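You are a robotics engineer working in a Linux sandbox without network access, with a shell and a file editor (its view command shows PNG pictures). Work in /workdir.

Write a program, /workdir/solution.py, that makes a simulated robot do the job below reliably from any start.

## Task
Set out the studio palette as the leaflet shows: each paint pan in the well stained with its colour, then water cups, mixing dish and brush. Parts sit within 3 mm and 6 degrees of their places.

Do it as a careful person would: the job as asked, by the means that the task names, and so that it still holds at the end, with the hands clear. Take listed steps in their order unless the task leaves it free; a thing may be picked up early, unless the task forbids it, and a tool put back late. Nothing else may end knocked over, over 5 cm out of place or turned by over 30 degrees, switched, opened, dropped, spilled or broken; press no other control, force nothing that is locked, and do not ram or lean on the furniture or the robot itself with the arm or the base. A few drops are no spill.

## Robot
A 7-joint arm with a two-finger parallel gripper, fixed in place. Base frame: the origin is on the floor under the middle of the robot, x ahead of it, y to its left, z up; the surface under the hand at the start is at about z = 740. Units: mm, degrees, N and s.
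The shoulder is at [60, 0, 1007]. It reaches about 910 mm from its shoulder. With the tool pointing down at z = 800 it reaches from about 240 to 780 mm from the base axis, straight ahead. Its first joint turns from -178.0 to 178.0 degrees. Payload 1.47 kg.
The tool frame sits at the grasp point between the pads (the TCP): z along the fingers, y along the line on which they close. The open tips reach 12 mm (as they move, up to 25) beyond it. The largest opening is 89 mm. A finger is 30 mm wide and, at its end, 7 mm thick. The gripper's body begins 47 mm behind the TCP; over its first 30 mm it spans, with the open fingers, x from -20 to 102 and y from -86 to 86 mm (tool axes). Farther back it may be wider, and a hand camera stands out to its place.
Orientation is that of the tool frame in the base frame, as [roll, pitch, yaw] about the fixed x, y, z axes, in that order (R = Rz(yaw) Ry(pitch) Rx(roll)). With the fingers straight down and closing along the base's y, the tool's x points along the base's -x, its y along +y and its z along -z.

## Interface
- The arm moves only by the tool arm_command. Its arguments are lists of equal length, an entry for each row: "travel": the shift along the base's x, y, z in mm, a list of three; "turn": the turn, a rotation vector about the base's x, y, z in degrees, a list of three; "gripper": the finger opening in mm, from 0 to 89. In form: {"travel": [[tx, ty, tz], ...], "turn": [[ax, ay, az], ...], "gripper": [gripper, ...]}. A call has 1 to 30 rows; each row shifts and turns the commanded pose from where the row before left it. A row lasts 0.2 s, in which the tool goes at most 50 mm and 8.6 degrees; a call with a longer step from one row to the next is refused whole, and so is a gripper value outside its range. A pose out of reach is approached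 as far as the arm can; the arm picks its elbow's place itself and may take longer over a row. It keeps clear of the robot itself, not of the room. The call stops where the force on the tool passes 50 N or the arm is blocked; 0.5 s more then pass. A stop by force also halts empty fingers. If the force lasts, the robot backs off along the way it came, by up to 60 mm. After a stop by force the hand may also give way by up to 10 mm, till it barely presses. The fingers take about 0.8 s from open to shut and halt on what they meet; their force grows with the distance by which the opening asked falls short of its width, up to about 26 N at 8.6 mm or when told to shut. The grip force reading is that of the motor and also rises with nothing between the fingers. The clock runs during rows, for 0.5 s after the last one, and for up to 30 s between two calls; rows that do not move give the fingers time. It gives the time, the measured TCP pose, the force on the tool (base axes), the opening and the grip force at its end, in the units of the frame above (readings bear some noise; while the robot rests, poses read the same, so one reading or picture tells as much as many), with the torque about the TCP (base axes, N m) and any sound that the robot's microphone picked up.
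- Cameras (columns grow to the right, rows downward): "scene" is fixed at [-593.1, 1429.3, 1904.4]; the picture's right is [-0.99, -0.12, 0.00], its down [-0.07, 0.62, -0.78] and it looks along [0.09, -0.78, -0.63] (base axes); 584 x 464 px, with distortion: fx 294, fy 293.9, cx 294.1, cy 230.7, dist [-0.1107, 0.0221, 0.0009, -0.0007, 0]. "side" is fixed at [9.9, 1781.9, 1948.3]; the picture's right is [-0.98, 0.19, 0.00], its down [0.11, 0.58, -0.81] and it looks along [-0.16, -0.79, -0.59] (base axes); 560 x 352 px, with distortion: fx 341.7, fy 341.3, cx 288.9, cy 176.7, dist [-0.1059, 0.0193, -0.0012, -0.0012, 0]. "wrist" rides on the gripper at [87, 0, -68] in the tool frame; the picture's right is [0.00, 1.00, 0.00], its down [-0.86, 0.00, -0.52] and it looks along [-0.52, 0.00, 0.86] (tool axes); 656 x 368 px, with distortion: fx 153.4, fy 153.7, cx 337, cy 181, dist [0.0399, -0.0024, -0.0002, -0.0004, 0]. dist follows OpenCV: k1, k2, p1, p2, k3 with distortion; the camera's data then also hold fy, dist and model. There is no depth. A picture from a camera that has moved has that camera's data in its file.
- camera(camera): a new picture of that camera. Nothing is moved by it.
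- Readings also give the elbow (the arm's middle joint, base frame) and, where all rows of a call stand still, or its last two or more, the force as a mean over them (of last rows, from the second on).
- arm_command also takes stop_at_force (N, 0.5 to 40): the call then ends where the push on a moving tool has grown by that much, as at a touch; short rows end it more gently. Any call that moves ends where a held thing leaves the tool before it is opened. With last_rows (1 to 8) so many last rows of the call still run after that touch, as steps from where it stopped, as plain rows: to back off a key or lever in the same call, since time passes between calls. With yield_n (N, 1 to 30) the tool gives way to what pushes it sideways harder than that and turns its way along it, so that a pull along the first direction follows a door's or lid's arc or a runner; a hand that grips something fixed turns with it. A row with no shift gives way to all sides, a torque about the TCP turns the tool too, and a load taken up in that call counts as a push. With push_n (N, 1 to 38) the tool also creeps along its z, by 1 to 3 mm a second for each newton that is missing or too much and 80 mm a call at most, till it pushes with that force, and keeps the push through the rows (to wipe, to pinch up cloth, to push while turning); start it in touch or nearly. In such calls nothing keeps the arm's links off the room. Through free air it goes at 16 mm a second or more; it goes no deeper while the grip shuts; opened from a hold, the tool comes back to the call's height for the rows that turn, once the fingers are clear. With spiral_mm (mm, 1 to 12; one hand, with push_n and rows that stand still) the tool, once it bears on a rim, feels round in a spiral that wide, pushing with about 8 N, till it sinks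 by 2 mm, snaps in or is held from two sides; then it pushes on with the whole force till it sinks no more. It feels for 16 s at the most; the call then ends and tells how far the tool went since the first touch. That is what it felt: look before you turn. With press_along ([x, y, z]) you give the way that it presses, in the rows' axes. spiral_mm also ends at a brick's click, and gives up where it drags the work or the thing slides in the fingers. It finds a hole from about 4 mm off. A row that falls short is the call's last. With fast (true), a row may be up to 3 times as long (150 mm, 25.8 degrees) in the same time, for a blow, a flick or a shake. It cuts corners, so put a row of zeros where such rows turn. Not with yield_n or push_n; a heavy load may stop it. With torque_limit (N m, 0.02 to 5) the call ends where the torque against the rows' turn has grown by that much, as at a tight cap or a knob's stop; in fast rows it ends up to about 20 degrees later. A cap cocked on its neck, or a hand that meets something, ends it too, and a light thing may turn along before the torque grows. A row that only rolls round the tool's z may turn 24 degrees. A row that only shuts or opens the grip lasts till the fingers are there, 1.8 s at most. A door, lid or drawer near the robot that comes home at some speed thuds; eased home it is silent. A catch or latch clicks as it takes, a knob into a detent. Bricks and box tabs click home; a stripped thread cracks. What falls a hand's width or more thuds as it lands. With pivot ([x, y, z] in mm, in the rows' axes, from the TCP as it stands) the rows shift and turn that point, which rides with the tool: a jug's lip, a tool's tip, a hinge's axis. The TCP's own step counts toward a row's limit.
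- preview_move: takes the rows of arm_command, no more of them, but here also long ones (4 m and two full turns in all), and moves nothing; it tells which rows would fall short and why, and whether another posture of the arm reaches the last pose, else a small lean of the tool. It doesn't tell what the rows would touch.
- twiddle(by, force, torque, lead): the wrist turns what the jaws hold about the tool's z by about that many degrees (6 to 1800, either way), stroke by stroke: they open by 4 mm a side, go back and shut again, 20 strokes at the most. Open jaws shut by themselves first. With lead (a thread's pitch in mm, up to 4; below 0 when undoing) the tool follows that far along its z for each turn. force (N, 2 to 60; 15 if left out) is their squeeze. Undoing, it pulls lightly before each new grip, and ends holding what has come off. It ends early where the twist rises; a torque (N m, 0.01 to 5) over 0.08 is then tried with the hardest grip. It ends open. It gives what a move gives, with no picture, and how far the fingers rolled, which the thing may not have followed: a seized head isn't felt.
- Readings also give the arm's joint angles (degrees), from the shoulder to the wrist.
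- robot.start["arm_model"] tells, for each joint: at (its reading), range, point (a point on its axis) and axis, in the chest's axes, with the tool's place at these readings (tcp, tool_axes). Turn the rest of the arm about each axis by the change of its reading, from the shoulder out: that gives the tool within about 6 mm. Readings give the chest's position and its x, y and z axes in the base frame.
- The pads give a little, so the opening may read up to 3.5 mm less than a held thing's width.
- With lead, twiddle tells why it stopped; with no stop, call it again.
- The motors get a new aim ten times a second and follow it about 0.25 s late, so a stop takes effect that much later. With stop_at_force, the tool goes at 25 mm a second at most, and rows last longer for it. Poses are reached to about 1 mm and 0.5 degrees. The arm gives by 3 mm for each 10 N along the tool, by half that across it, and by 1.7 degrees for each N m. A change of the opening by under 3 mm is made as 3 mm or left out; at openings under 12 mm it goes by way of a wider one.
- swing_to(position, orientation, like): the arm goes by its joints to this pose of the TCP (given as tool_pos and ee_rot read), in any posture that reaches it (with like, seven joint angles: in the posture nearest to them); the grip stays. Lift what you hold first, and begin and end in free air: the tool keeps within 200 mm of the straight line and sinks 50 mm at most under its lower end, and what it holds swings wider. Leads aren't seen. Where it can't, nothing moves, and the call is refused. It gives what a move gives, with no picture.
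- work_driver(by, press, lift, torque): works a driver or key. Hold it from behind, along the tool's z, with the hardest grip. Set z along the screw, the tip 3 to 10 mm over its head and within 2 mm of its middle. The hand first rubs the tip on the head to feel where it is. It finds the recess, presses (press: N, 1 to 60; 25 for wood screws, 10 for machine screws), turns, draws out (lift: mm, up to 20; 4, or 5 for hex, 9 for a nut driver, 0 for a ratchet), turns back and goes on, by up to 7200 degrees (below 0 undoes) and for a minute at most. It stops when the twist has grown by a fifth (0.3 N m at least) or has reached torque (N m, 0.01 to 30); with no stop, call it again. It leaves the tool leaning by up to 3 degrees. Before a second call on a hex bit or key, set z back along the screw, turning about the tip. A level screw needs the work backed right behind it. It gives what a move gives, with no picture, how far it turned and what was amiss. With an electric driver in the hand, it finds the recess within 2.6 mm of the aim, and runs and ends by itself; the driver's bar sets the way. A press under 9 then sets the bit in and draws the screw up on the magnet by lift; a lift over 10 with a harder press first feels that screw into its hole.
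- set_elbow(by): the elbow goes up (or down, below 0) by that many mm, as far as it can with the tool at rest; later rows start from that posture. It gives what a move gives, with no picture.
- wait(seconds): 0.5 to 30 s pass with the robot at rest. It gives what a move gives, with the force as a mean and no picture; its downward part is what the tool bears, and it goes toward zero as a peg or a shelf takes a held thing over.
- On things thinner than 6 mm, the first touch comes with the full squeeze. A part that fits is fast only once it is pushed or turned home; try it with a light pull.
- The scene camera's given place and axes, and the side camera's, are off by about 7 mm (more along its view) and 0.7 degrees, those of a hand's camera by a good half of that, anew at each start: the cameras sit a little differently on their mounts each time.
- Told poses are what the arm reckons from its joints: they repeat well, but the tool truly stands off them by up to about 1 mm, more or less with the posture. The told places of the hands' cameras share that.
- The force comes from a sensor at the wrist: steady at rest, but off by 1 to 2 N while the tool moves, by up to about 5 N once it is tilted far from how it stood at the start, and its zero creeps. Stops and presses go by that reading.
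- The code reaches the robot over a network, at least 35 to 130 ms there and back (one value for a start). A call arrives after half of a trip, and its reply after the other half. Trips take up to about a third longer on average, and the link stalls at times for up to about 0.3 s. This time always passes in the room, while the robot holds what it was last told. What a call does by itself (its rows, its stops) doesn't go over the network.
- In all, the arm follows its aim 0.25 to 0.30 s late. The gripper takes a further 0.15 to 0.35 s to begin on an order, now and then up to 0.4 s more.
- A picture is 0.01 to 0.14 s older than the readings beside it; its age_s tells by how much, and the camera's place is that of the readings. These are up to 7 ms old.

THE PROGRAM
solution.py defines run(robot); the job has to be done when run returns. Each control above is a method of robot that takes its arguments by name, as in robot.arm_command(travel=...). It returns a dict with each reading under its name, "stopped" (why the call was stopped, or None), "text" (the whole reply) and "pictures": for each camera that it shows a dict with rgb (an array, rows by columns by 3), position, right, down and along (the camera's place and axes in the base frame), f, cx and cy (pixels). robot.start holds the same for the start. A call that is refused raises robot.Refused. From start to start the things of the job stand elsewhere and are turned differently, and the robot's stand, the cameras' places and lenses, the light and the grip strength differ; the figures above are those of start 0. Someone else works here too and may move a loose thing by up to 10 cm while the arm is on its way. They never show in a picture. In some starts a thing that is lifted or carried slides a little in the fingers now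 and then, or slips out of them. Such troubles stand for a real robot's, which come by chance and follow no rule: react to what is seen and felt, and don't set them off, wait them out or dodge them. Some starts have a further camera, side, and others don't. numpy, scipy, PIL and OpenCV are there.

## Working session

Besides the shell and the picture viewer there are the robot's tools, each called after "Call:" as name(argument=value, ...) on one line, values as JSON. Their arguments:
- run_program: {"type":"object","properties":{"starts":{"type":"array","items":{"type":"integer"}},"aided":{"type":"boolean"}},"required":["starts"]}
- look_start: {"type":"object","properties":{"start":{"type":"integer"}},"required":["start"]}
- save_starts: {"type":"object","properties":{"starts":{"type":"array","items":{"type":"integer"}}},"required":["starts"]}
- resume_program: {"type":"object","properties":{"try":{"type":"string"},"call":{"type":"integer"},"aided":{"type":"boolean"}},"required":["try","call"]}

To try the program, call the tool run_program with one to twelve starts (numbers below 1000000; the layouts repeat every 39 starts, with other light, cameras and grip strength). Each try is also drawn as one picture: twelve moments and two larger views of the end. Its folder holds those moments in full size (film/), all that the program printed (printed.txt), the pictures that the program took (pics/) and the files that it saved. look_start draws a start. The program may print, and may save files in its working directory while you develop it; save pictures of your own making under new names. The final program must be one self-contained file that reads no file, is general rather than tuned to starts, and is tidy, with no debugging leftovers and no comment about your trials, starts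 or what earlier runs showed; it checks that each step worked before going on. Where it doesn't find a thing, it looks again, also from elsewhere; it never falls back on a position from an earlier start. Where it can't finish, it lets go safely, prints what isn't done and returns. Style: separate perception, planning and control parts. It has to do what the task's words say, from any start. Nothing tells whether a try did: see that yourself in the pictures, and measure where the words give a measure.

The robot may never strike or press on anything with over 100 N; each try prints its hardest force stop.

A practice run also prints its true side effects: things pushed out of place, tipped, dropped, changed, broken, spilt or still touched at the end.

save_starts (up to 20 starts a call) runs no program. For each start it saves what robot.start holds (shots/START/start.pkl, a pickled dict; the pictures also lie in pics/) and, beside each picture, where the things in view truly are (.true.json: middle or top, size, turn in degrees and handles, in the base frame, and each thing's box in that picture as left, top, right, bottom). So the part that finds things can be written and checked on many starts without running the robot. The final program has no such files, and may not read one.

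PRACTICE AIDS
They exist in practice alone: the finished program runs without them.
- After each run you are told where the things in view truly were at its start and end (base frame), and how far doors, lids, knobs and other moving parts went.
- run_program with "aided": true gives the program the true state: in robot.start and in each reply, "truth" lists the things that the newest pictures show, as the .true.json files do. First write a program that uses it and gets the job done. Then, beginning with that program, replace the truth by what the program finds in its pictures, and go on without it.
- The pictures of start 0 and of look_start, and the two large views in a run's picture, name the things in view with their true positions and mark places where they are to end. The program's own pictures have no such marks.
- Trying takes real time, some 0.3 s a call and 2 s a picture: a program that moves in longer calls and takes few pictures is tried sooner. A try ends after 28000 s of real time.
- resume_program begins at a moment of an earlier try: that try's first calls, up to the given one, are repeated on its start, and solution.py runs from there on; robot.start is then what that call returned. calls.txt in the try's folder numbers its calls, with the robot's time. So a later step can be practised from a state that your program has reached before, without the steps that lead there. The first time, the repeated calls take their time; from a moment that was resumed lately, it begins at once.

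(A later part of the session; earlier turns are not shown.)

```bash
cd /workdir && cat src/30_parts.py src/40_kinematics.py
```

```text
# =============================================================================
# Perception: the parts
# =============================================================================

TURNED_OVER = pose(rotation=turn(Y * 180))
BUSY = 0.045
SURE = {"pan": 0.35, "cup": 0.3, "dish": 0.33, "brush": 0.4}
FAINT = np.array([0.06, 0.14, 0.14])


class Part:
    """A part as it was last seen."""

    def __init__(self, shape, where, score=0.0):
        self.shape, self.pose, self.score = shape, where, score

    @property
    def centre(self):
        return self.pose[:3, 3]

    @property
    def tilt(self):
        return angle_between(self.pose[:3, 2], Z)

    def pieces(self):
        """Points on each of the part's convex pieces."""
        return [carry(self.pose, piece) for piece in self.shape.pieces]

    def overlaps(self, other):
        """Whether the two reach well into each other."""
        if np.linalg.norm(self.centre - other.centre) > self.shape.radius + other.shape.radius:
            return False
        for a, b in ((self, other), (other, self)):
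            inside = carry(inverse(a.pose) @ b.pose, np.vstack([b.shape.skin, 0.5 * b.shape.skin]))
            if (np.abs(inside) < a.shape.half * 0.75).all(1).mean() > 0.02:
                return True
        return False


def line_responses(before, middle, after, far_before, far_after):
    """How much tones sampled across a line look like a ridge, a step and an edge."""
    pale, left, right = middle[..., 3], far_before[..., 3], far_after[..., 3]
    ridge = np.minimum(pale - (left + right) / 2, 3 * (pale - np.maximum(left, right)))
    change = after - before
    return ridge, change[..., 3], np.sqrt((change[..., 0] ** 2 + change[..., 1] ** 2 + change[..., 2] ** 2) / 3)


def saturated(response, faint):
    response = np.maximum(response - faint / 4, 0)
    return response / (response + faint)


def part_marks(view, shape, where, reach):
    """Where a picture shows a part's lines: points, pixels, directions, weights, strengths."""
    weights = shape.weights_from(carry(inverse(where), view.eye), where[2, :3])
    index = np.nonzero(weights)[0]
    if not len(index):
        return None
    points, axes = carry(where, shape.points[index]), where[:3, :3].T
    pixels, across = crossings(view, points, shape.along[index] @ axes, shape.toward[index] @ axes)
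    good = view.shows(pixels + 2 * across) & view.shows(pixels - 2 * across)
    index, pixels, across = index[good], pixels[good], across[good]
    if not len(index):
        return None
    offsets = np.arange(-reach - 2.5, reach + 2.6, 0.5)
    tones = sample(view.tone, pixels[:, None] + across[:, None] * offsets[:, None])
    responses = line_responses(tones[:, 2:-6], tones[:, 4:-4], tones[:, 6:-2], tones[:, :-8], tones[:, 8:])
    looks, offsets = shape.looks[index], offsets[4:-4]
    nearness = 1 - 0.4 * (offsets / (reach + 0.5)) ** 2
    offset, height = best_peaks(np.choose(looks[:, None], responses) * nearness, offsets)
    return (shape.points[index], pixels + across * offset[:, None], across, weights[index],
            saturated(height, FAINT[looks]))


LOOSE, LEVEL = (8, 8, 8, 20, 20, 20), (8, 8, 0, 0, 0, 20)


def fit_part(shape, where, views, spread=LOOSE, reaches=(4, 3, 2, 1.5), frame=None):
    """Fits a part's pose to pictures; it may shift and turn by spread along a frame's axes."""
    hub = pose(where[:3, 3], None if frame is None else frame[:3, :3])
    local, values = inverse(hub) @ where, np.zeros(6)
    score = 0.0
    for reach in reaches:
        marks = [(v, part_marks(v, shape, where, reach)) for v in views]
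        marks = [(v, *m) for v, m in marks if m is not None]
        if not marks:
            break
        weights, strengths = (np.concatenate([m[k] for m in marks]) for k in (4, 5))

        def residuals(trial):
            moved = nudged(hub, trial) @ local
            return np.concatenate([((v.project(carry(moved, points)) - seen) * across).sum(1)
                                   for v, points, seen, across, _, _ in marks])

        values, misfit = solve(residuals, values, spread, 0.4 + reach / 4,
                               weights * strengths / (4 * shape.grain))
        where = nudged(hub, values) @ local
        met = weights * strengths / (1 + (misfit / 0.9) ** 4)
        score = float(met.sum() / (weights.sum() + 30))
    return Part(shape, where, score)


def best_views(views, point, count, slanting=False):
    """The nearest views that show the surroundings of a point, from above or from aslant."""
    around = point + ring(25, 0, 8)[0]
    merits = []
    for view in views:
        steep = max(unit(view.eye - point)[2], 0)
        angle = steep * (1.08 - steep ** 2) if slanting else steep ** 0.5
        merits.append(view.shows(view.project(around)).mean() ** 3 * angle / np.linalg.norm(view.eye - point))
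    return [views[i] for i in np.argsort(merits)[::-1][:count] if merits[i] > 0.3 * max(merits) > 0]


class Patch:
    """A piece of a picture as a camera facing it would see it, with maps of its lines."""

    WAYS = 16

    def __init__(self, view, centre, grain, half):
        sight = unit(centre - view.eye)
        right = unit(np.cross(sight, Y))
        self.axes = np.array([right, np.cross(sight, right), sight]).T
        self.eye, self.half, self.size = view.eye, half, 2 * half + 1
        self.zoom = np.linalg.norm(centre - view.eye) / grain
        fine = (np.arange(2 * self.size) - self.size + 0.5) * grain / 2
        pixels = view.project(centre + fine[None, :, None] * right + fine[:, None, None] * self.axes[:, 1])
        tone = cv2.resize(sample(view.tone, pixels), None, fx=0.5, fy=0.5, interpolation=cv2.INTER_AREA)
        self.seen = cv2.erode(view.shows(pixels[::2, ::2]).astype(np.uint8), np.ones((3, 3), np.uint8))
        maps = []
        for way in ring(1, 0, self.WAYS)[0][:self.WAYS // 2, :2]:
            before, after, far_before, far_after = (
                cv2.warpAffine(tone, np.c_[np.eye(2), -way * d], tone.shape[:2], borderMode=cv2.BORDER_REPLICATE)
                for d in (-1, 1, -1.7, 1.7))
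            maps.append(line_responses(before, tone, after, far_before, far_after))
        maps = np.array(maps).swapaxes(0, 1)
        maps = np.concatenate([maps, maps * np.float32([1, -1, 1])[:, None, None, None]], 1)
        maps -= 0.6 * np.roll(np.where([[[[0]]], [[[1]]], [[[0]]]], np.abs(maps), np.maximum(maps, 0)), self.WAYS // 4, 1)
        maps = saturated(maps, np.float32(FAINT)[:, None, None, None])
        maps = np.where(self.seen, maps * 255, 50).astype(np.uint8).reshape(-1, self.size)
        self.maps = cv2.dilate(maps, cv2.getStructuringElement(cv2.MORPH_CROSS, (3, 3))).ravel()

    def project(self, points):
        local = (points - self.eye) @ self.axes
        return local[..., :2] / local[..., 2:] * self.zoom

    def _flat(self, pixels):
        pixels = np.round(pixels).astype(np.int32)
        return pixels[..., 0] + pixels[..., 1] * self.size

    def scores(self, shape, rotations, centres, count=36):
        """How well a shape shows in each rotation at each of that rotation's centres."""
        middle = centres.mean(1)
        weights = shape.weights_from(np.einsum("hi,hij->hj", self.eye - middle, rotations), rotations[:, 2])
        rows = np.arange(len(weights))[:, None]
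        shares = (weights + 1e-6).cumsum(1)
        chosen = np.searchsorted((shares / shares[:, -1:] + rows).ravel(), rows + (np.arange(count) + 0.5) / count)
        chosen %= weights.shape[1]
        points, along, toward = (v[chosen] @ rotations.transpose(0, 2, 1)
                                 for v in (shape.points, shape.along, shape.toward))
        pixels, across = crossings(self, points + middle[:, None], along, toward)
        way = np.round(np.arctan2(across[..., 1], across[..., 0]) / (2 * np.pi) * self.WAYS) % self.WAYS
        lines = ((shape.looks[chosen] * self.WAYS + way).astype(np.int32) * self.size ** 2
                 + self._flat(pixels - self.project(middle)[:, None]))
        cells = lines[..., None] + self._flat(self.project(centres) + self.half)[:, None]
        return self.maps.take(cells, mode="clip").sum(1, dtype=np.uint16) / (255 * count)


def resting_turns(shape, downhill, rests):
    """The rotations in which a part may lie, also leaning over a step."""
    step = min(10.0, 190 * shape.grain / shape.radius)
    level = [[turn(Z * angle) @ rest for angle in np.arange(0, period or 1, step)]
             for rest, period in shape.rests[:rests]]
    rotations = sum(level, [])
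    if downhill is not None and shape is not BRUSH:
        leans = ((16, -35), (16, 35), (26, 0), (36, -25), (36, 25)) if shape is not DISH else ((7, 0),)
        for lean, aside in leans:
            rotations += [turn(turn(Z * aside) @ np.cross(Z, downhill) * lean) @ r for r in level[0]]
    return np.array(rotations)


def guesses(shape, patches, spot, ground, rests):
    """The few best poses of a shape within the tile round a spot."""
    step = 1.6 * shape.grain
    spots = level_grid(pose(spot, ground.frame[:3, :3]), [-7.5 * step] * 2, [8 * step] * 2, 0, step)
    spots = spots.reshape(-1, 3)
    rotations = resting_turns(shape, ground.downhill(spot, 30 * shape.grain), rests)
    centres = np.repeat(spots[None], len(rotations), 0)
    centres[..., 2] = ground.rest_heights(shape, rotations, spots)
    if shape is BRUSH:
        rotations, centres = np.vstack([rotations] * 2), np.vstack([centres, centres + Z * CRADLE_HEIGHT])
    scores = np.mean([patch.scores(shape, rotations, centres) for patch in patches], 0)
    found = []
    for index in np.argsort(-scores.max(1))[:25]:
        where = pose(centres[index, scores[index].argmax()], rotations[index])
        if all(angle_between(where[:3, 2], other.pose[:3, 2]) > 28
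               or np.linalg.norm(where[:3, 3] - other.centre) > 15 for other in found):
            found.append(Part(shape, where, scores[index].max()))
    return [part for part in found[:3] if part.score > max(0.25, found[0].score - 0.1)]


def search(shapes, views, ground, low, high, rests=3, skip=lambda spot: False):
    """Parts of these shapes (of one grain) within a box of the ground's frame, the best first."""
    grain, radius = shapes[0].grain, max(shape.radius for shape in shapes)
    tile = 16 * 1.6 * grain
    counts = np.ceil(np.subtract(high, low) / tile - 1e-6)
    first = np.add(low, high) / 2 - (counts - 1) * tile / 2
    rough = []
    for spot in level_grid(ground.frame, first, first + (counts - 0.5) * tile, 0, tile).reshape(-1, 3):
        spot[2] = ground.height(spot) + 10
        if skip(spot):
            continue
        near = best_views(views, spot, 3, shapes[0] is CUP)
        around = spot + level_grid(np.eye(4), (-tile / 2,) * 2, (tile / 2 + 1,) * 2, 0, tile / 4)
        if near and np.min([pick(v.busy, v.project(around)) for v in near[:2]], 0).max() > BUSY:
            patches = [Patch(v, spot, grain, int((radius + tile * 0.75) / grain) + 4) for v in near]
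            rough += [part for shape in shapes for part in guesses(shape, patches, spot, ground, rests)]
    rough.sort(key=lambda part: -part.score)
    fitted = []
    for i, part in enumerate(rough):
        rivals = [other.score for other in rough[:i] if other.shape is part.shape
                  and np.linalg.norm(other.centre - part.centre) < 0.7 * radius]
        if len(rivals) < 4 and max(rivals, default=0) < part.score + 0.12:
            fitted.append(fit_part(part.shape, part.pose, best_views(views, part.centre, 4, part.shape is CUP)))
    return sorted(fitted, key=lambda part: -part.score)


def paint_colour(part, views, ground):
    """The colour of a pan's paint where it is well lit and free of glare, as in white light."""
    width, length, height = PAN_SIZE
    across, along = np.meshgrid(np.linspace(-0.25, 0.25, 3), np.linspace(-0.3, 0.3, 5))
    faces = [(Z, np.stack([across * width, along * length, np.full_like(along, height / 2)], -1))]
    for out, run, half in ((X, Y * length, width / 2), (Y, X * width, length / 2)):
        faces += [(side * out, side * out * half + along[..., None] * run + Z * (2.7 + across[..., None] * 4))
                  for side in (-1, 1)]
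    colours = []
    for view in best_views(views, part.centre, 5):
        for normal, points in faces:
            normal = part.pose[:3, :3] @ normal
            colour, seen = view.flattened(carry(part.pose, points))
            if normal[2] > 0.6 and normal @ unit(view.eye - part.centre) > 0.35 and seen.mean() > 0.7:
                colours.append(np.median(colour[seen], 0) / ground.light(view))
    colours.sort(key=lambda colour: colour.min() / colour.max())
    return np.median(colours[:(len(colours) + 1) // 2], 0) if colours else None


def colour_misfit(colour, name):
    """How far a colour is from the named paint, in units of the usual scatter."""
    off = np.log(colour + 20) - np.log(np.array(PAN_WELLS[name][3]) + 20.0)
    return float(np.hypot(np.linalg.norm(off - off.mean()) / 0.08, off.mean() / 0.16))


def distinct(parts, others=()):
    """Those of the parts, the best first, that reach into no better one and none of the others."""
    kept = []
    for part in parts:
        if not any(part.overlaps(other) for other in [*kept, *others]):
            kept.append(part)
    return kept


def mouth_shade(cup, views, ground):
    """How bright a cup's open end looks, or None if no picture shows it."""
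    disc = carry(cup.pose, ring(10, CUP_HEIGHT / 2, 12)[0])[None]
    shades = []
    for view in views:
        colours, seen = view.flattened(disc)
        if unit(view.eye - disc[0, 0]) @ cup.pose[:3, 2] > 0.3 and seen.all():
            shades.append(np.median(colours[0] / ground.light(view)))
    return np.mean(shades) if shades else None


def settled(part, views, ground):
    """The part laid exactly on a face, if it seems to rest on one on level ground."""
    for rest, _ in part.shape.rests:
        ups = [rest[2], rest[2] * (-1, -1, 1)]
        if part.shape.is_round:
            ups = [unit(part.pose[2, :3] * (1, 1, 0)) * np.hypot(*rest[2, :2]) + Z * rest[2, 2]]
        for up in ups:
            up = part.pose[:3, :3] @ up
            if angle_between(up, Z) < 7:
                rotation = Rotation.align_vectors([Z], [up])[0].as_matrix() @ part.pose[:3, :3]
                height = ground.rest_heights(part.shape, rotation[None], part.centre[None])[0, 0]
                level = fit_part(part.shape, pose((*part.centre[:2], height), rotation), views, LEVEL)
                if abs(height - part.centre[2]) < 3 and level.score > 0.9 * part.score:
                    return level
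    return part


def likelihood(part, views, ground):
    """How much a fit's score counts, given how it lies and what its faces look like."""
    if part.shape is CUP and abs(part.tilt - 90) < 25:
        shade = mouth_shade(part, views, ground)
        return 1.0 if shade is None else float(np.interp(shade, (35, 65), (1.25, 0.6)))
    if part.shape is PALE_PAN and part.tilt > 135:
        foot = paint_colour(Part(PALE_PAN, part.pose @ TURNED_OVER), views, ground)
        if foot is not None and colour_misfit(foot, "beige") < colour_misfit(foot, "white"):
            return 0.3
    return float(np.interp(part.tilt, (100, 112, 160, 170), (1.0, 0.7, 0.7, 0.9)))


def best_reading(shape, fits, views, ground):
    """The pose that suits a shape best, starting from rival fits of one part, also turned over."""
    views = best_views(views, fits[0].centre, 4, shape is CUP)
    starts = [fit.pose for fit in fits[:4]]
    if shape is not DISH:
        starts += [start @ TURNED_OVER for start in starts[:2]]
    readings = [fit_part(shape, start, views) for start in starts]
    best = max(readings, key=lambda reading: reading.score * likelihood(reading, views, ground))
    return settled(best, views, ground)


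def name_pans(fits, names, views, ground, others):
    """Tells by their paint which of the fitted pans are the named ones."""
    pans = [pan for pan in distinct([fit for fit in fits if fit.score > 0.3], others)]
    colours = [paint_colour(pan, views, ground) for pan in pans]
    cost = np.full((len(names), len(pans) + len(names)), 6.0)
    for j, (pan, colour) in enumerate(zip(pans, colours)):
        if colour is not None:
            misfits = {name: colour_misfit(colour, name) for name in PAN_WELLS}
            for i, name in enumerate(names):
                rivalry = misfits[name] - min(misfits.values())
                cost[i, j] = 0.6 * misfits[name] + 1.5 * rivalry + 14 * max(0.0, 0.55 - pan.score)
    named = {}
    for i, j in zip(*linear_sum_assignment(cost)):
        if j < len(pans) and cost[i, j] < 6:
            rivals = [fit for fit in fits if np.linalg.norm(fit.centre - pans[j].centre) < 12]
            named[names[i]] = best_reading(SHAPES[names[i]], rivals, views, ground)
    return named


def recognise(name, views, ground, low, high, others):
    """The named part if the pictures show it within a box of the ground's frame, or None."""
    shape = SHAPES[name]
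    if shape.kind == "pan":
        fits = search([PAINTED_PAN, WHITE_PAN], views, ground, low, high, len(shape.rests))
        return name_pans(fits, [name], views, ground, others).get(name)
    fits = [fit for fit in search([shape], views, ground, low, high) if distinct([fit], others)]
    if not fits:
        return None
    rivals = [fit for fit in fits if np.linalg.norm(fit.centre - fits[0].centre) < 12]
    part = best_reading(shape, rivals, views, ground)
    return part if part.score > SURE[shape.kind] else None


def confirmed(part, views, ground):
    """The part fitted anew if the pictures still show it about where it was, or None."""
    found = best_reading(part.shape, [part], views, ground)
    if found.score < SURE[part.shape.kind] + 0.05 or np.linalg.norm(found.centre - part.centre) > 6:
        return None
    return found


def off_home(name, part, palette):
    """How far a part is from its place: level distance, height and angle."""
    home = palette @ HOMES[name]
    shift = part.centre - home[:3, 3]
    angle = angle_between(part.pose[:3, 2], home[:3, 2])
    if not part.shape.is_round:
        angle = np.hypot(angle, wrap(bearing(part.pose[:3, 0]) - bearing(home[:3, 0]), 180))
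    return np.array([np.linalg.norm(shift[:2]), abs(shift[2]), angle])


# =============================================================================
# Planning: postures and paths
# =============================================================================


class Kinematics:
    """The arm's chain, from the model that the robot gives at the start."""

    def __init__(self, start):
        model = start["arm_model"]
        chest = pose(start["chest position"], np.array(start["chest axes"], float).T)
        self.zero = np.array(model["at"], float)
        self.limits = np.array(model["range"], float)
        self.points = carry(chest, model["point"])
        self.axes = unit(np.array(model["axis"], float) @ chest[:3, :3].T)
        self.tool = pose(carry(chest, model["tcp"]), reading_pose(start)[:3, :3])
        self.shoulder = self.points[1]

    def forward(self, joints):
        """The tool's pose and how it changes with each joint (per degree)."""
        chain, points, axes = np.eye(4), [], []
        for point, axis, angle in zip(self.points, self.axes, joints - self.zero):
            points.append(chain[:3, :3] @ point + chain[:3, 3])
            axes.append(chain[:3, :3] @ axis)
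            rotation = turn(axis * angle)
            chain = chain @ pose(point - rotation @ point, rotation)
        tool, axes = chain @ self.tool, np.array(axes)
        return tool, np.vstack([np.radians(np.cross(axes, tool[:3, 3] - points)).T / 5, axes.T])

    def azimuth(self, point):
        return bearing(point - self.shoulder)

    def spin(self, tool):
        """How far the camera's side is turned from pointing away from the robot."""
        outward = self.azimuth(tool[:3, 3])
        upright = Rotation.align_vectors([-Z], [tool[:3, 2]])[0].as_matrix()
        return wrap(bearing(upright @ tool[:3, 0]) - outward)

    def posture(self, tool):
        """Elbow-up joint angles for a tool pose, well inside all limits, or None."""
        wrist = tool[:3, 3] - 247 * tool[:3, 2]
        if not 130 < np.linalg.norm((wrist - self.shoulder)[:2]) < 730:
            return None
        joints = np.array([self.azimuth(wrist), 15, 0, 100, 0, 60, -self.spin(tool)], float)
        for _ in range(40):
            now, slope = self.forward(joints)
            error = np.r_[(tool[:3, 3] - now[:3, 3]) / 5,
                          np.degrees(cv2.Rodrigues(tool[:3, :3] @ now[:3, :3].T)[0].ravel())]
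            if np.abs(error).max() < 0.1:
                joints[6] = wrap(joints[6])
                inside = (joints > self.limits[:, 0] + 10) & (joints < self.limits[:, 1] - 10)
                return joints if inside.all() and joints[3] > 38 else None
            slope[:, 2] = 0
            change = slope.T @ np.linalg.solve(slope @ slope.T + 0.002 * np.eye(6), error)
            joints = joints + change * min(1.0, 25 / np.abs(change).max())
        return None

    def is_cramped(self, joints):
        room = np.minimum(joints - self.limits[:, 0], self.limits[:, 1] - joints)
        return bool((room < (35, 15, 35, 5, 25, 15, 8)).any())

    def glide(self, start, end, joints):
        """Poses along a straight way, the wrist rolling the way that its joint allows."""
        first = -joints[6] + wrap(self.spin(start) + joints[6])
        roll = first - self.spin(end)
        unrolled = end[:3, :3] @ turn(-Z * roll)
        swing = turn_vector(unrolled @ start[:3, :3].T)
        shift = end[:3, 3] - start[:3, 3]
        total = swing + roll * start[:3, 2]
        count = int(max(np.linalg.norm(shift) / 44, np.linalg.norm(total) / 7.5)) + 1
        return [pose(start[:3, 3] + shift * s, turn(swing * s) @ start[:3, :3] @ turn(Z * roll * s))
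                for s in np.arange(1, count + 1) / count]


def reading_pose(reading):
    return pose(reading["tool_pos"],
                Rotation.from_euler("xyz", reading["ee_rot"], degrees=True).as_matrix())


def between(start, end, step=44.0):
    """Poses along the straight way between two nearby poses."""
    shift, swing = end[:3, 3] - start[:3, 3], turn_vector(end[:3, :3] @ start[:3, :3].T)
    count = int(max(np.linalg.norm(shift) / step, np.linalg.norm(swing) / 7.5)) + 1
    return [pose(start[:3, 3] + shift * s, turn(swing * s) @ start[:3, :3])
            for s in np.arange(1, count + 1) / count]


def nearest_on(path, tool):
    """The pose on a path of straight pieces that is nearest to the tool."""
    a, b = min(zip(path, path[1:]), key=lambda ends: np.linalg.norm((ends[0] + ends[1] - 2 * tool)[:3, 3]))
    way = unit(b[:3, 3] - a[:3, 3])
    return shifted(b, way * ((tool - b)[:3, 3] @ way))


def hand_boxes(opening):
    """Boxes round the hand: both fingers, the body, the camera and the wrist."""
    half, tip = opening / 2, tip_reach(opening)
    return [((-15, half, tip - 40), (15, half + 9, tip)),
            ((-15, -half - 9, tip - 40), (15, -half, tip)),
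            ((-20, -half - 24, -47), (20, half + 24, tip - 38)),
            ((-22, -half - 42, -77), (22, half + 42, -47)),
            ((20, -48, -90), (102, 48, -47)),
            ((-42, -62, -150), (42, 62, -77)),
            ((-52, -52, -290), (52, 52, -150))]


@functools.lru_cache(maxsize=None)
def hand_points(opening):
    """Points on the hand's surface; close together on the fingers."""
    points = []
    for index, (low, high) in enumerate(hand_boxes(opening)):
        spacing = (4, 4, 10, 12, 12, 20, 25)[index]
        lines = [np.linspace(a, b, int(abs(b - a) / spacing) + 2) for a, b in zip(low, high)]
        grid = np.stack(np.meshgrid(*lines), -1).reshape(-1, 3)
        points.append(grid[((grid == low) | (grid == high)).any(1)])
    return np.vstack(points)


def lowest_point(tool, opening):
    """The height of the hand's lowest point."""
    return (hand_points(round(opening)) @ tool[2, :3]).min() + tool[2, 3]


def backed(tool, by):
    """A tool pose drawn back along the fingers."""
    return shifted(tool, -by * tool[:3, 2])


def viewpoint(target, distance, heading, lean, floor):
    """The tool's pose from which the camera faces a point, the hand above a floor."""
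    axes = hand_axes(heading, lean)
    sight = axes @ CAMERA_AXIS
    tool = pose(target - sight * distance - axes @ CAMERA_PLACE, axes)
    short = max(0.0, floor - lowest_point(tool, OPEN))
    return shifted(tool, sight * short / sight[2])
```

```bash
cd /workdir && cat src/50_grips.py src/60_arm.py src/65_hand.py
```

```text
# =============================================================================
# Planning: room, grips and places
# =============================================================================


class Room:
    """What the hand has to keep clear of: the ground and the parts that lie about."""

    def __init__(self, ground, parts=(), blocks=()):
        self.ground = ground
        self.cruise = ground.palette[2, 3] + 38
        self.hub = ground.palette[:3, 3] + Z * 100
        self.heights = np.maximum(ground.floor, ground.tall)
        for points in [*blocks, *(piece for part in parts for piece in part.pieces())]:
            block = ground.paint(np.full_like(self.heights, TABLE_LEVEL), points, ground.local(points)[:, 2].max())
            np.maximum(self.heights, block, self.heights)
        self.tight, self.wide = (cv2.dilate(self.heights, cv2.getStructuringElement(cv2.MORPH_ELLIPSE, (n, n)))
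                                 for n in (5, 13))

    def clearance(self, tool, opening, heights):
        points = carry(tool, hand_points(round(opening)))
        return float((points[:, 2] - self.ground.height(points, heights)).min())

    def is_open(self, tool, opening):
        return self.clearance(tool, opening, self.wide) > 6

    def risk(self, tool, width, way):
        """How close the hand comes to things when it leaves a grip along a way; inf if it touches."""
        poses = [(tool, width), (tool, width + SLACK), (shifted(tool, way * 12), width + SLACK)]
        if min(self.clearance(*p, self.tight) for p in poses) < 1.2:
            return np.inf
        return float(np.clip((1.2 - self.clearance(tool, width + SLACK, self.wide)) / 3, 0, 1.5))

    def pulled_in(self, tool):
        """A pose brought forward from the tall things, so that the hand can turn freely."""
        excess = max(0.0, self.ground.local(tool[:3, 3])[1] - 20)
        return shifted(tool, -excess * self.ground.frame[:3, 1])

    def free_spots(self, radius):
        """Points of the mat with nothing within a radius, and how much room each has."""
        free = cv2.distanceTransform((self.heights == MAT_LEVEL).astype(np.uint8), cv2.DIST_L2, 5)
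        spots = level_grid(self.ground.frame, self.ground.mat_low, self.ground.mat_high, MAT_LEVEL, 15)
        spots = spots.reshape(-1, 3)
        space = self.ground.height(spots, free) - self.ground.frame[2, 3]
        enough = space >= min(radius, space.max())
        return spots[enough], space[enough]


# How much wider than a part the fingers open round it.
SLACK = 9.0
# For each kind: the middle of the grip, and how far past it the fingertips may reach, with costs.
GRIPS = {"pan": (0.0, ((3.0, 0.0), (-1.0, 0.3))),
         "cup": (0.0, ((6.0, 0.0), (-2.0, 0.1))),
         "dish": (8.0, ((3.5, 0.0), (1.0, 0.4), (-1.5, 0.8))),
         "brush": (0.0, ((6.0, 0.0), (3.5, 0.4)))}
# The tilt from which each kind of part, let go, surely falls on its foot.
RIGHTING = {"pan": 31.0, "cup": 21.0, "dish": 1.0, "brush": 1.0}

Plan = collections.namedtuple("Plan", "cost grip width release home")


def levelled(part):
    """A part's pose; a round one is turned about its axis till its y is level."""
    if not part.shape.is_round or part.tilt < 2:
        return part.pose
    return part.pose @ pose(rotation=turn(Z * bearing(-part.pose[2, :3])))


def grips(part):
    """Ways to hold a part: cost, the tool's pose in the part's frame and the width held."""
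    kind = part.shape.kind
    if part.shape.is_round:
        closings = [(way, 2 * part.shape.half[0]) for way in ring(1, 0, 24)[0]]
    else:
        widths = list(zip((X, Y, Z), PAN_SIZE)) if kind == "pan" else [(X, TAB_SIZE[0])]
        closings = [(side * way, width) for way, width in widths for side in (-1, 1)]
    middle, depths = GRIPS[kind]
    for (closing, width), pitch in itertools.product(closings, range(-180, 180, 15)):
        along = turn(closing * pitch) @ -Z
        axes = np.array([np.cross(closing, along), closing, along]).T
        lean = angle_between(part.pose[:3, :3] @ along, -Z)
        if lean > 62 or abs(part.pose[2, :3] @ closing) > 0.7:
            continue
        for depth, cost in depths:
            if kind == "cup" and depth < 0 and abs(along[2]) < 0.7:
                continue
            grip = pose(Z * middle + along * (depth - tip_reach(width)), axes)
            yield cost + (lean / 25) ** 2 + width / 60, grip, width


class Planner:
    """Chooses how to grip a part and where to take it."""

    def __init__(self, kinematics, room):
        self.kinematics, self.room = kinematics, room

    def _awkwardness(self, tool):
        return (abs(self.kinematics.spin(tool)) / 150) ** 4

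    def _in_reach(self, tool):
        return all(self.kinematics.posture(t) is not None for t in (tool, backed(tool, 35), shifted(tool, Z * 50)))

    def homings(self, name, grip, width):
        """The hand's poses that put a part in its place, with their costs."""
        palette = self.room.ground.palette
        for angle in range(0, 360, 15 if SHAPES[name].is_round else 180):
            home = HOMES[name] @ pose(rotation=turn(Z * angle))
            tool = palette @ home @ grip
            lean = angle_between(tool[:3, 2], -Z)
            if lean < 31:
                outward = unit(home[:3, 3] * (1, 1, 0)) @ (home @ grip)[:3, 0]
                yield ((lean / 20) ** 2 + self._awkwardness(tool) + 0.3 * outward
                       + self.room.risk(tool, width, Z)), tool, home

    def _set_down_spots(self, part):
        spots, space = self.room.free_spots(part.shape.radius + 22)
        reach = np.linalg.norm((spots - self.kinematics.shoulder)[:, :2], axis=1)
        cost = (np.abs(reach - 480) / 80) ** 2 - np.minimum(space, 70) / 15 \
            + np.linalg.norm(spots - part.centre, axis=1) / 250
        chosen = []
        for spot in spots[np.argsort(cost)]:
            if len(chosen) < 3 and all(np.linalg.norm(spot - other) > 60 for other in chosen):
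                chosen.append(spot)
        return chosen

    def set_downs(self, part, grip, width, spots=None):
        """The hand's poses that leave a part on the mat the right way up, or nearer to it."""
        shape, held = part.shape, inverse(grip)
        leans = []
        for lean in range(-20, 61, 5):
            tilt = angle_between(hand_axes(0, lean) @ held[:3, 2], Z)
            off = abs(tilt - 90) if shape is BRUSH else tilt
            if off <= RIGHTING[shape.kind] + 0.1:
                leans.append((off / 20 + (lean / 45) ** 2, lean))
            elif part.tilt > 135 and 80 < tilt < 106:
                leans.append((3 + abs(tilt - 90) / 20 + (lean / 45) ** 2 + width / -20, lean))
        for rank, spot in enumerate(spots or self._set_down_spots(part)):
            for (cost, lean), aside in itertools.product(sorted(leans)[:3], (0, -40, 40, -80, 80)):
                rotation = hand_axes(self.kinematics.azimuth(spot) + aside, lean) @ held[:3, :3]
                yield self._on_the_mat(shape, spot, rotation, grip, width, cost + rank / 3 + abs(aside) / 100)

    def shifts(self, part, grip, width, spots=None):
        """The hand's poses that leave a part as it lies, but where there is room and an easy reach."""
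        for rank, spot in enumerate(spots or self._set_down_spots(part)):
            for aside in (0, -40, 40):
                angle = self.kinematics.azimuth(spot) - self.kinematics.azimuth(part.centre) + aside
                rotation = turn(Z * angle) @ part.pose[:3, :3]
                yield self._on_the_mat(part.shape, spot, rotation, grip, width, rank / 3 + abs(aside) / 100)

    def _on_the_mat(self, shape, spot, rotation, grip, width, cost):
        tool = pose(spot - Z * (shape.skin @ rotation[2]).min(), rotation) @ grip
        return cost + self.room.risk(tool, width, -tool[:3, 2]), tool, None

    def plans(self, name, part, aside=False):
        """Ways to take a part home, the best first, and then ways to set it down for a new grip."""
        picks = []
        for cost, grip, width in grips(part):
            tool = part.pose @ grip
            cost += self._awkwardness(tool) + self.room.risk(tool, width, -tool[:3, 2])
            if cost < np.inf:
                picks.append((cost, grip, width))
        picks.sort(key=lambda pick: pick[0])
        spots = self._set_down_spots(part)
        for ends in (lambda g, w: self.homings(name, g, w),
                     lambda g, w: self.set_downs(part, g, w, spots),
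                     lambda g, w: self.shifts(part, g, w, spots))[aside:]:
            plans, tried = [], 0
            for cost, grip, width in picks:
                options = sorted((end for end in ends(grip, width) if end[0] < np.inf), key=lambda end: end[0])
                if options and self._in_reach(part.pose @ grip):
                    reached = (end for end in options if self._in_reach(end[1]))
                    plans += [Plan(cost + more, grip, width, tool, home)
                              for more, tool, home in itertools.islice(reached, 1)]
                    tried += 1
                if tried >= 12:
                    break
            yield from sorted(plans, key=lambda plan: plan.cost)[:4]


# =============================================================================
# Control
# =============================================================================


# How far the arm may come to rest from where it is told to be.
STICKING = np.array([0.6, 0.6, 0.6, 0.35, 0.35, 0.35])


class Trouble(Exception):
    """A step did not work out; the job may try it again another way."""


class Lost(Trouble):
    """A part is nowhere to be seen."""


class Arm:
    """Moves the tool and keeps track of where it is told to be and where it is."""

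    def __init__(self, robot):
        self.robot = robot
        self.kinematics = Kinematics(robot.start)
        self.mount = Mount(robot.start["pictures"]["wrist"], reading_pose(robot.start))
        self.grip = OPEN
        self.load = np.zeros((1, 3))
        self._note(robot.start)
        self.aim = self.tool

    def _note(self, reading):
        self.tool = reading_pose(reading)
        self.opening = float(reading["width"])
        self.joints = np.array(reading["joint angles"], float)
        self.force = np.array(reading["contact_force"], float)

    def _rows(self, poses):
        steps = list(zip([self.aim] + poses, poses))
        return {"travel": [(b[:3, 3] - a[:3, 3]).tolist() for a, b in steps],
                "turn": [turn_vector(b[:3, :3] @ a[:3, :3].T).tolist() for a, b in steps],
                "gripper": [float(self.grip)] * len(poses)}

    def follow(self, poses, **options):
        """Runs through the poses; tells whether the last one was reached."""
        for first in range(0, len(poses), 30):
            rows = poses[first:first + 30]
            reading = self.robot.arm_command(**self._rows(rows), **options)
            self._note(reading)
            self.aim = nearest_on([self.aim] + rows, self.tool) if reading["stopped"] else rows[-1]
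            off = difference(self.aim, self.tool)
            if not options:
                self.aim = nudged(self.aim, off - np.clip(off, -STICKING, STICKING))
            if reading["stopped"] or np.abs(off).max() > 5:
                return False
        return True

    def can_follow(self, poses):
        stride = len(poses) // 29 + 1
        poses = poses[::-1][::stride][::-1]
        try:
            return "would fall short" not in self.robot.preview_move(**self._rows(poses))["text"]
        except self.robot.Refused:
            return False

    def move(self, target, step=44.0, **options):
        return self.follow(between(self.aim, target, step), **options)

        self.grip = float(np.clip(opening, 0, OPEN))
        self.follow([self.aim])

    def swing(self, target):
        """Goes by the joints into the elbow-up posture of a pose."""
        joints = self.kinematics.posture(target)
        if joints is None:
            return False
        angles = Rotation.from_matrix(target[:3, :3]).as_euler("xyz", degrees=True)
        try:
            reading = self.robot.swing_to(position=target[:3, 3].tolist(),
                                          orientation=angles.tolist(), like=joints.tolist())
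        except self.robot.Refused:
            return False
        self._note(reading)
        there = np.linalg.norm(self.tool[:3, 3] - target[:3, 3]) < 3
        self.aim = target if there else self.tool
        return bool(there)

    def feel(self, target, step, force):
        """Creeps to a pose; tells whether it got there without a touch."""
        return self.move(target, step, stop_at_force=force)

    def raised(self, tool, floor):
        """A pose lifted till the hand and what it holds are above a floor."""
        lowest = min(lowest_point(tool, self.grip), carry(tool, self.load)[:, 2].min())
        return shifted(tool, Z * max(0.0, floor - lowest))

    def _routes(self, target, room):
        """Ways up, across and down to a target: straight, or turning well away from tall things."""
        first, last = self.raised(self.aim, room.cruise), self.raised(target, room.cruise)
        for start, end in ((first, last), (room.pulled_in(first), room.pulled_in(last))):
            across = [self.raised(t, room.cruise) for t in self.kinematics.glide(start, end, self.joints)]
            if all(room.is_open(t, self.grip) for t in across[:-1]) or start is not first:
                poses = [self.aim]
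                for waypoint in [first, start, *across, last, target]:
                    if np.abs(difference(poses[-1], waypoint)).max() > 0.05:
                        poses += between(poses[-1], waypoint, 48.0)
                yield poses[1:] or [target]

    def _glide(self, target, room, then):
        for poses in self._routes(target, room):
            if self.can_follow(poses + list(then)):
                if not self.follow(poses):
                    raise Trouble("the arm was stopped on its way")
                return True
        return False

    def travel(self, target, room, then=()):
        """Goes to a target from which the further poses are in reach; tells whether it could.

        Where the straight way would cramp the arm, it first changes posture over the palette.
        """
        if not self.kinematics.is_cramped(self.joints) and self._glide(target, room, then):
            if not self.kinematics.is_cramped(self.joints):
                return True
        for share in (0.5, 0.8, 0.0):
            spot = room.hub + (target[:3, 3] - room.hub) * (share, share, 0)
            twist = self.kinematics.azimuth(spot) - self.kinematics.azimuth(target[:3, 3])
            over = room.pulled_in(self.raised(pose(spot, turn(Z * twist) @ target[:3, :3]), room.cruise + 55))
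            if self.kinematics.posture(over) is None:
                continue
            self.move(self.raised(self.aim, room.cruise))
            self.move(room.pulled_in(self.raised(self.aim, room.cruise + 55)))
            if self.swing(over) and self._glide(target, room, then):
                return True
        return False

    def look(self):
        picture = self.robot.camera(camera="wrist")["pictures"]["wrist"]
        return View(picture, self.tool, self.opening, self.mount)


class Hand:
    """Takes, carries and lets go of parts, checking each step."""

    def __init__(self, arm):
        self.arm = arm
        self.shape = self.held = None
        self.width = OPEN

    def part(self):
        """The part in the fingers."""
        return Part(self.shape, self.arm.tool @ self.held)

    def is_holding(self):
        return self.held is not None and abs(self.arm.opening - self.width + 1.5) < 4

    def check_hold(self):
        if not self.is_holding():
            raise Trouble("the part is not in the fingers")

    def take(self, part, grip, width):
        """From just behind a grip, goes round the part, shuts the fingers and lifts it."""
        arm, tool = self.arm, part.pose @ grip
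        arm.move(backed(tool, 12))
        if not arm.feel(tool, 2.5, 4):
            arm.move(backed(tool, HOVER))
            raise Trouble("the fingers met something")
        seen = inverse(arm.tool) @ part.pose
        arm.set_grip(max(0.0, width - 12))
        self.shape, self.width = part.shape, width
        self.held = pose(seen[:3, 3] * (1, 0, 1) + Y * inverse(grip)[1, 3], inverse(grip)[:3, :3])
        arm.load = carry(self.held, part.shape.skin)
        self.check_hold()
        arm.move(shifted(arm.aim, Z * 20), 10)
        self.check_hold()

    def look(self):
        """A picture, by which the part's pose in the fingers is brought up to date."""
        view, where = self.arm.look(), self.part().pose
        near = view.above(carry(where, Z * self.shape.half[2])) if self.shape.kind == "pan" else view
        firm = fit_part(self.shape, where, [near], HELD_FAST, (2, 1.5), view.tool)
        slid = fit_part(self.shape, where, [near], SLID, (8, 6, 4, 3, 2, 1.5), view.tool)
        best = slid if slid.score > 1.2 * firm.score + 0.05 else firm
        if best.score > 0.2:
            self.held = inverse(view.tool) @ best.pose
        return view

    def lower(self, seated):
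        """Lowers the part to a pose of the hand; gives how far above that it came to bear."""
        self.arm.feel(shifted(seated, -Z * 0.8), 1.5, 4)
        return self.arm.tool[2, 3] - seated[2, 3]

    def jiggle(self, seated):
        """Feels round for the well's mouth; gives how far the part then is above its seat."""
        self.arm.follow([self.arm.aim], push_n=8, spiral_mm=3.5, press_along=[0.0, 0.0, -1.0])
        self.arm.aim = self.arm.tool
        return self.arm.tool[2, 3] - seated[2, 3]

    def let_go(self, way):
        """Opens the fingers a little and draws back; gives the part as it was left."""
        arm, part = self.arm, self.part()
        arm.set_grip(self.width + SLACK)
        self.held, arm.load = None, np.zeros((1, 3))
        arm.move(shifted(arm.aim, way * 12), 6)
        arm.move(shifted(arm.aim, way * (HOVER - 12)))
        return part


HOVER = 34.0
HELD_FAST, SLID = (0.5, 0, 0.2, 0, 0.3, 0), (1.5, 0.3, 4, 0.5, 3, 0.5)
```

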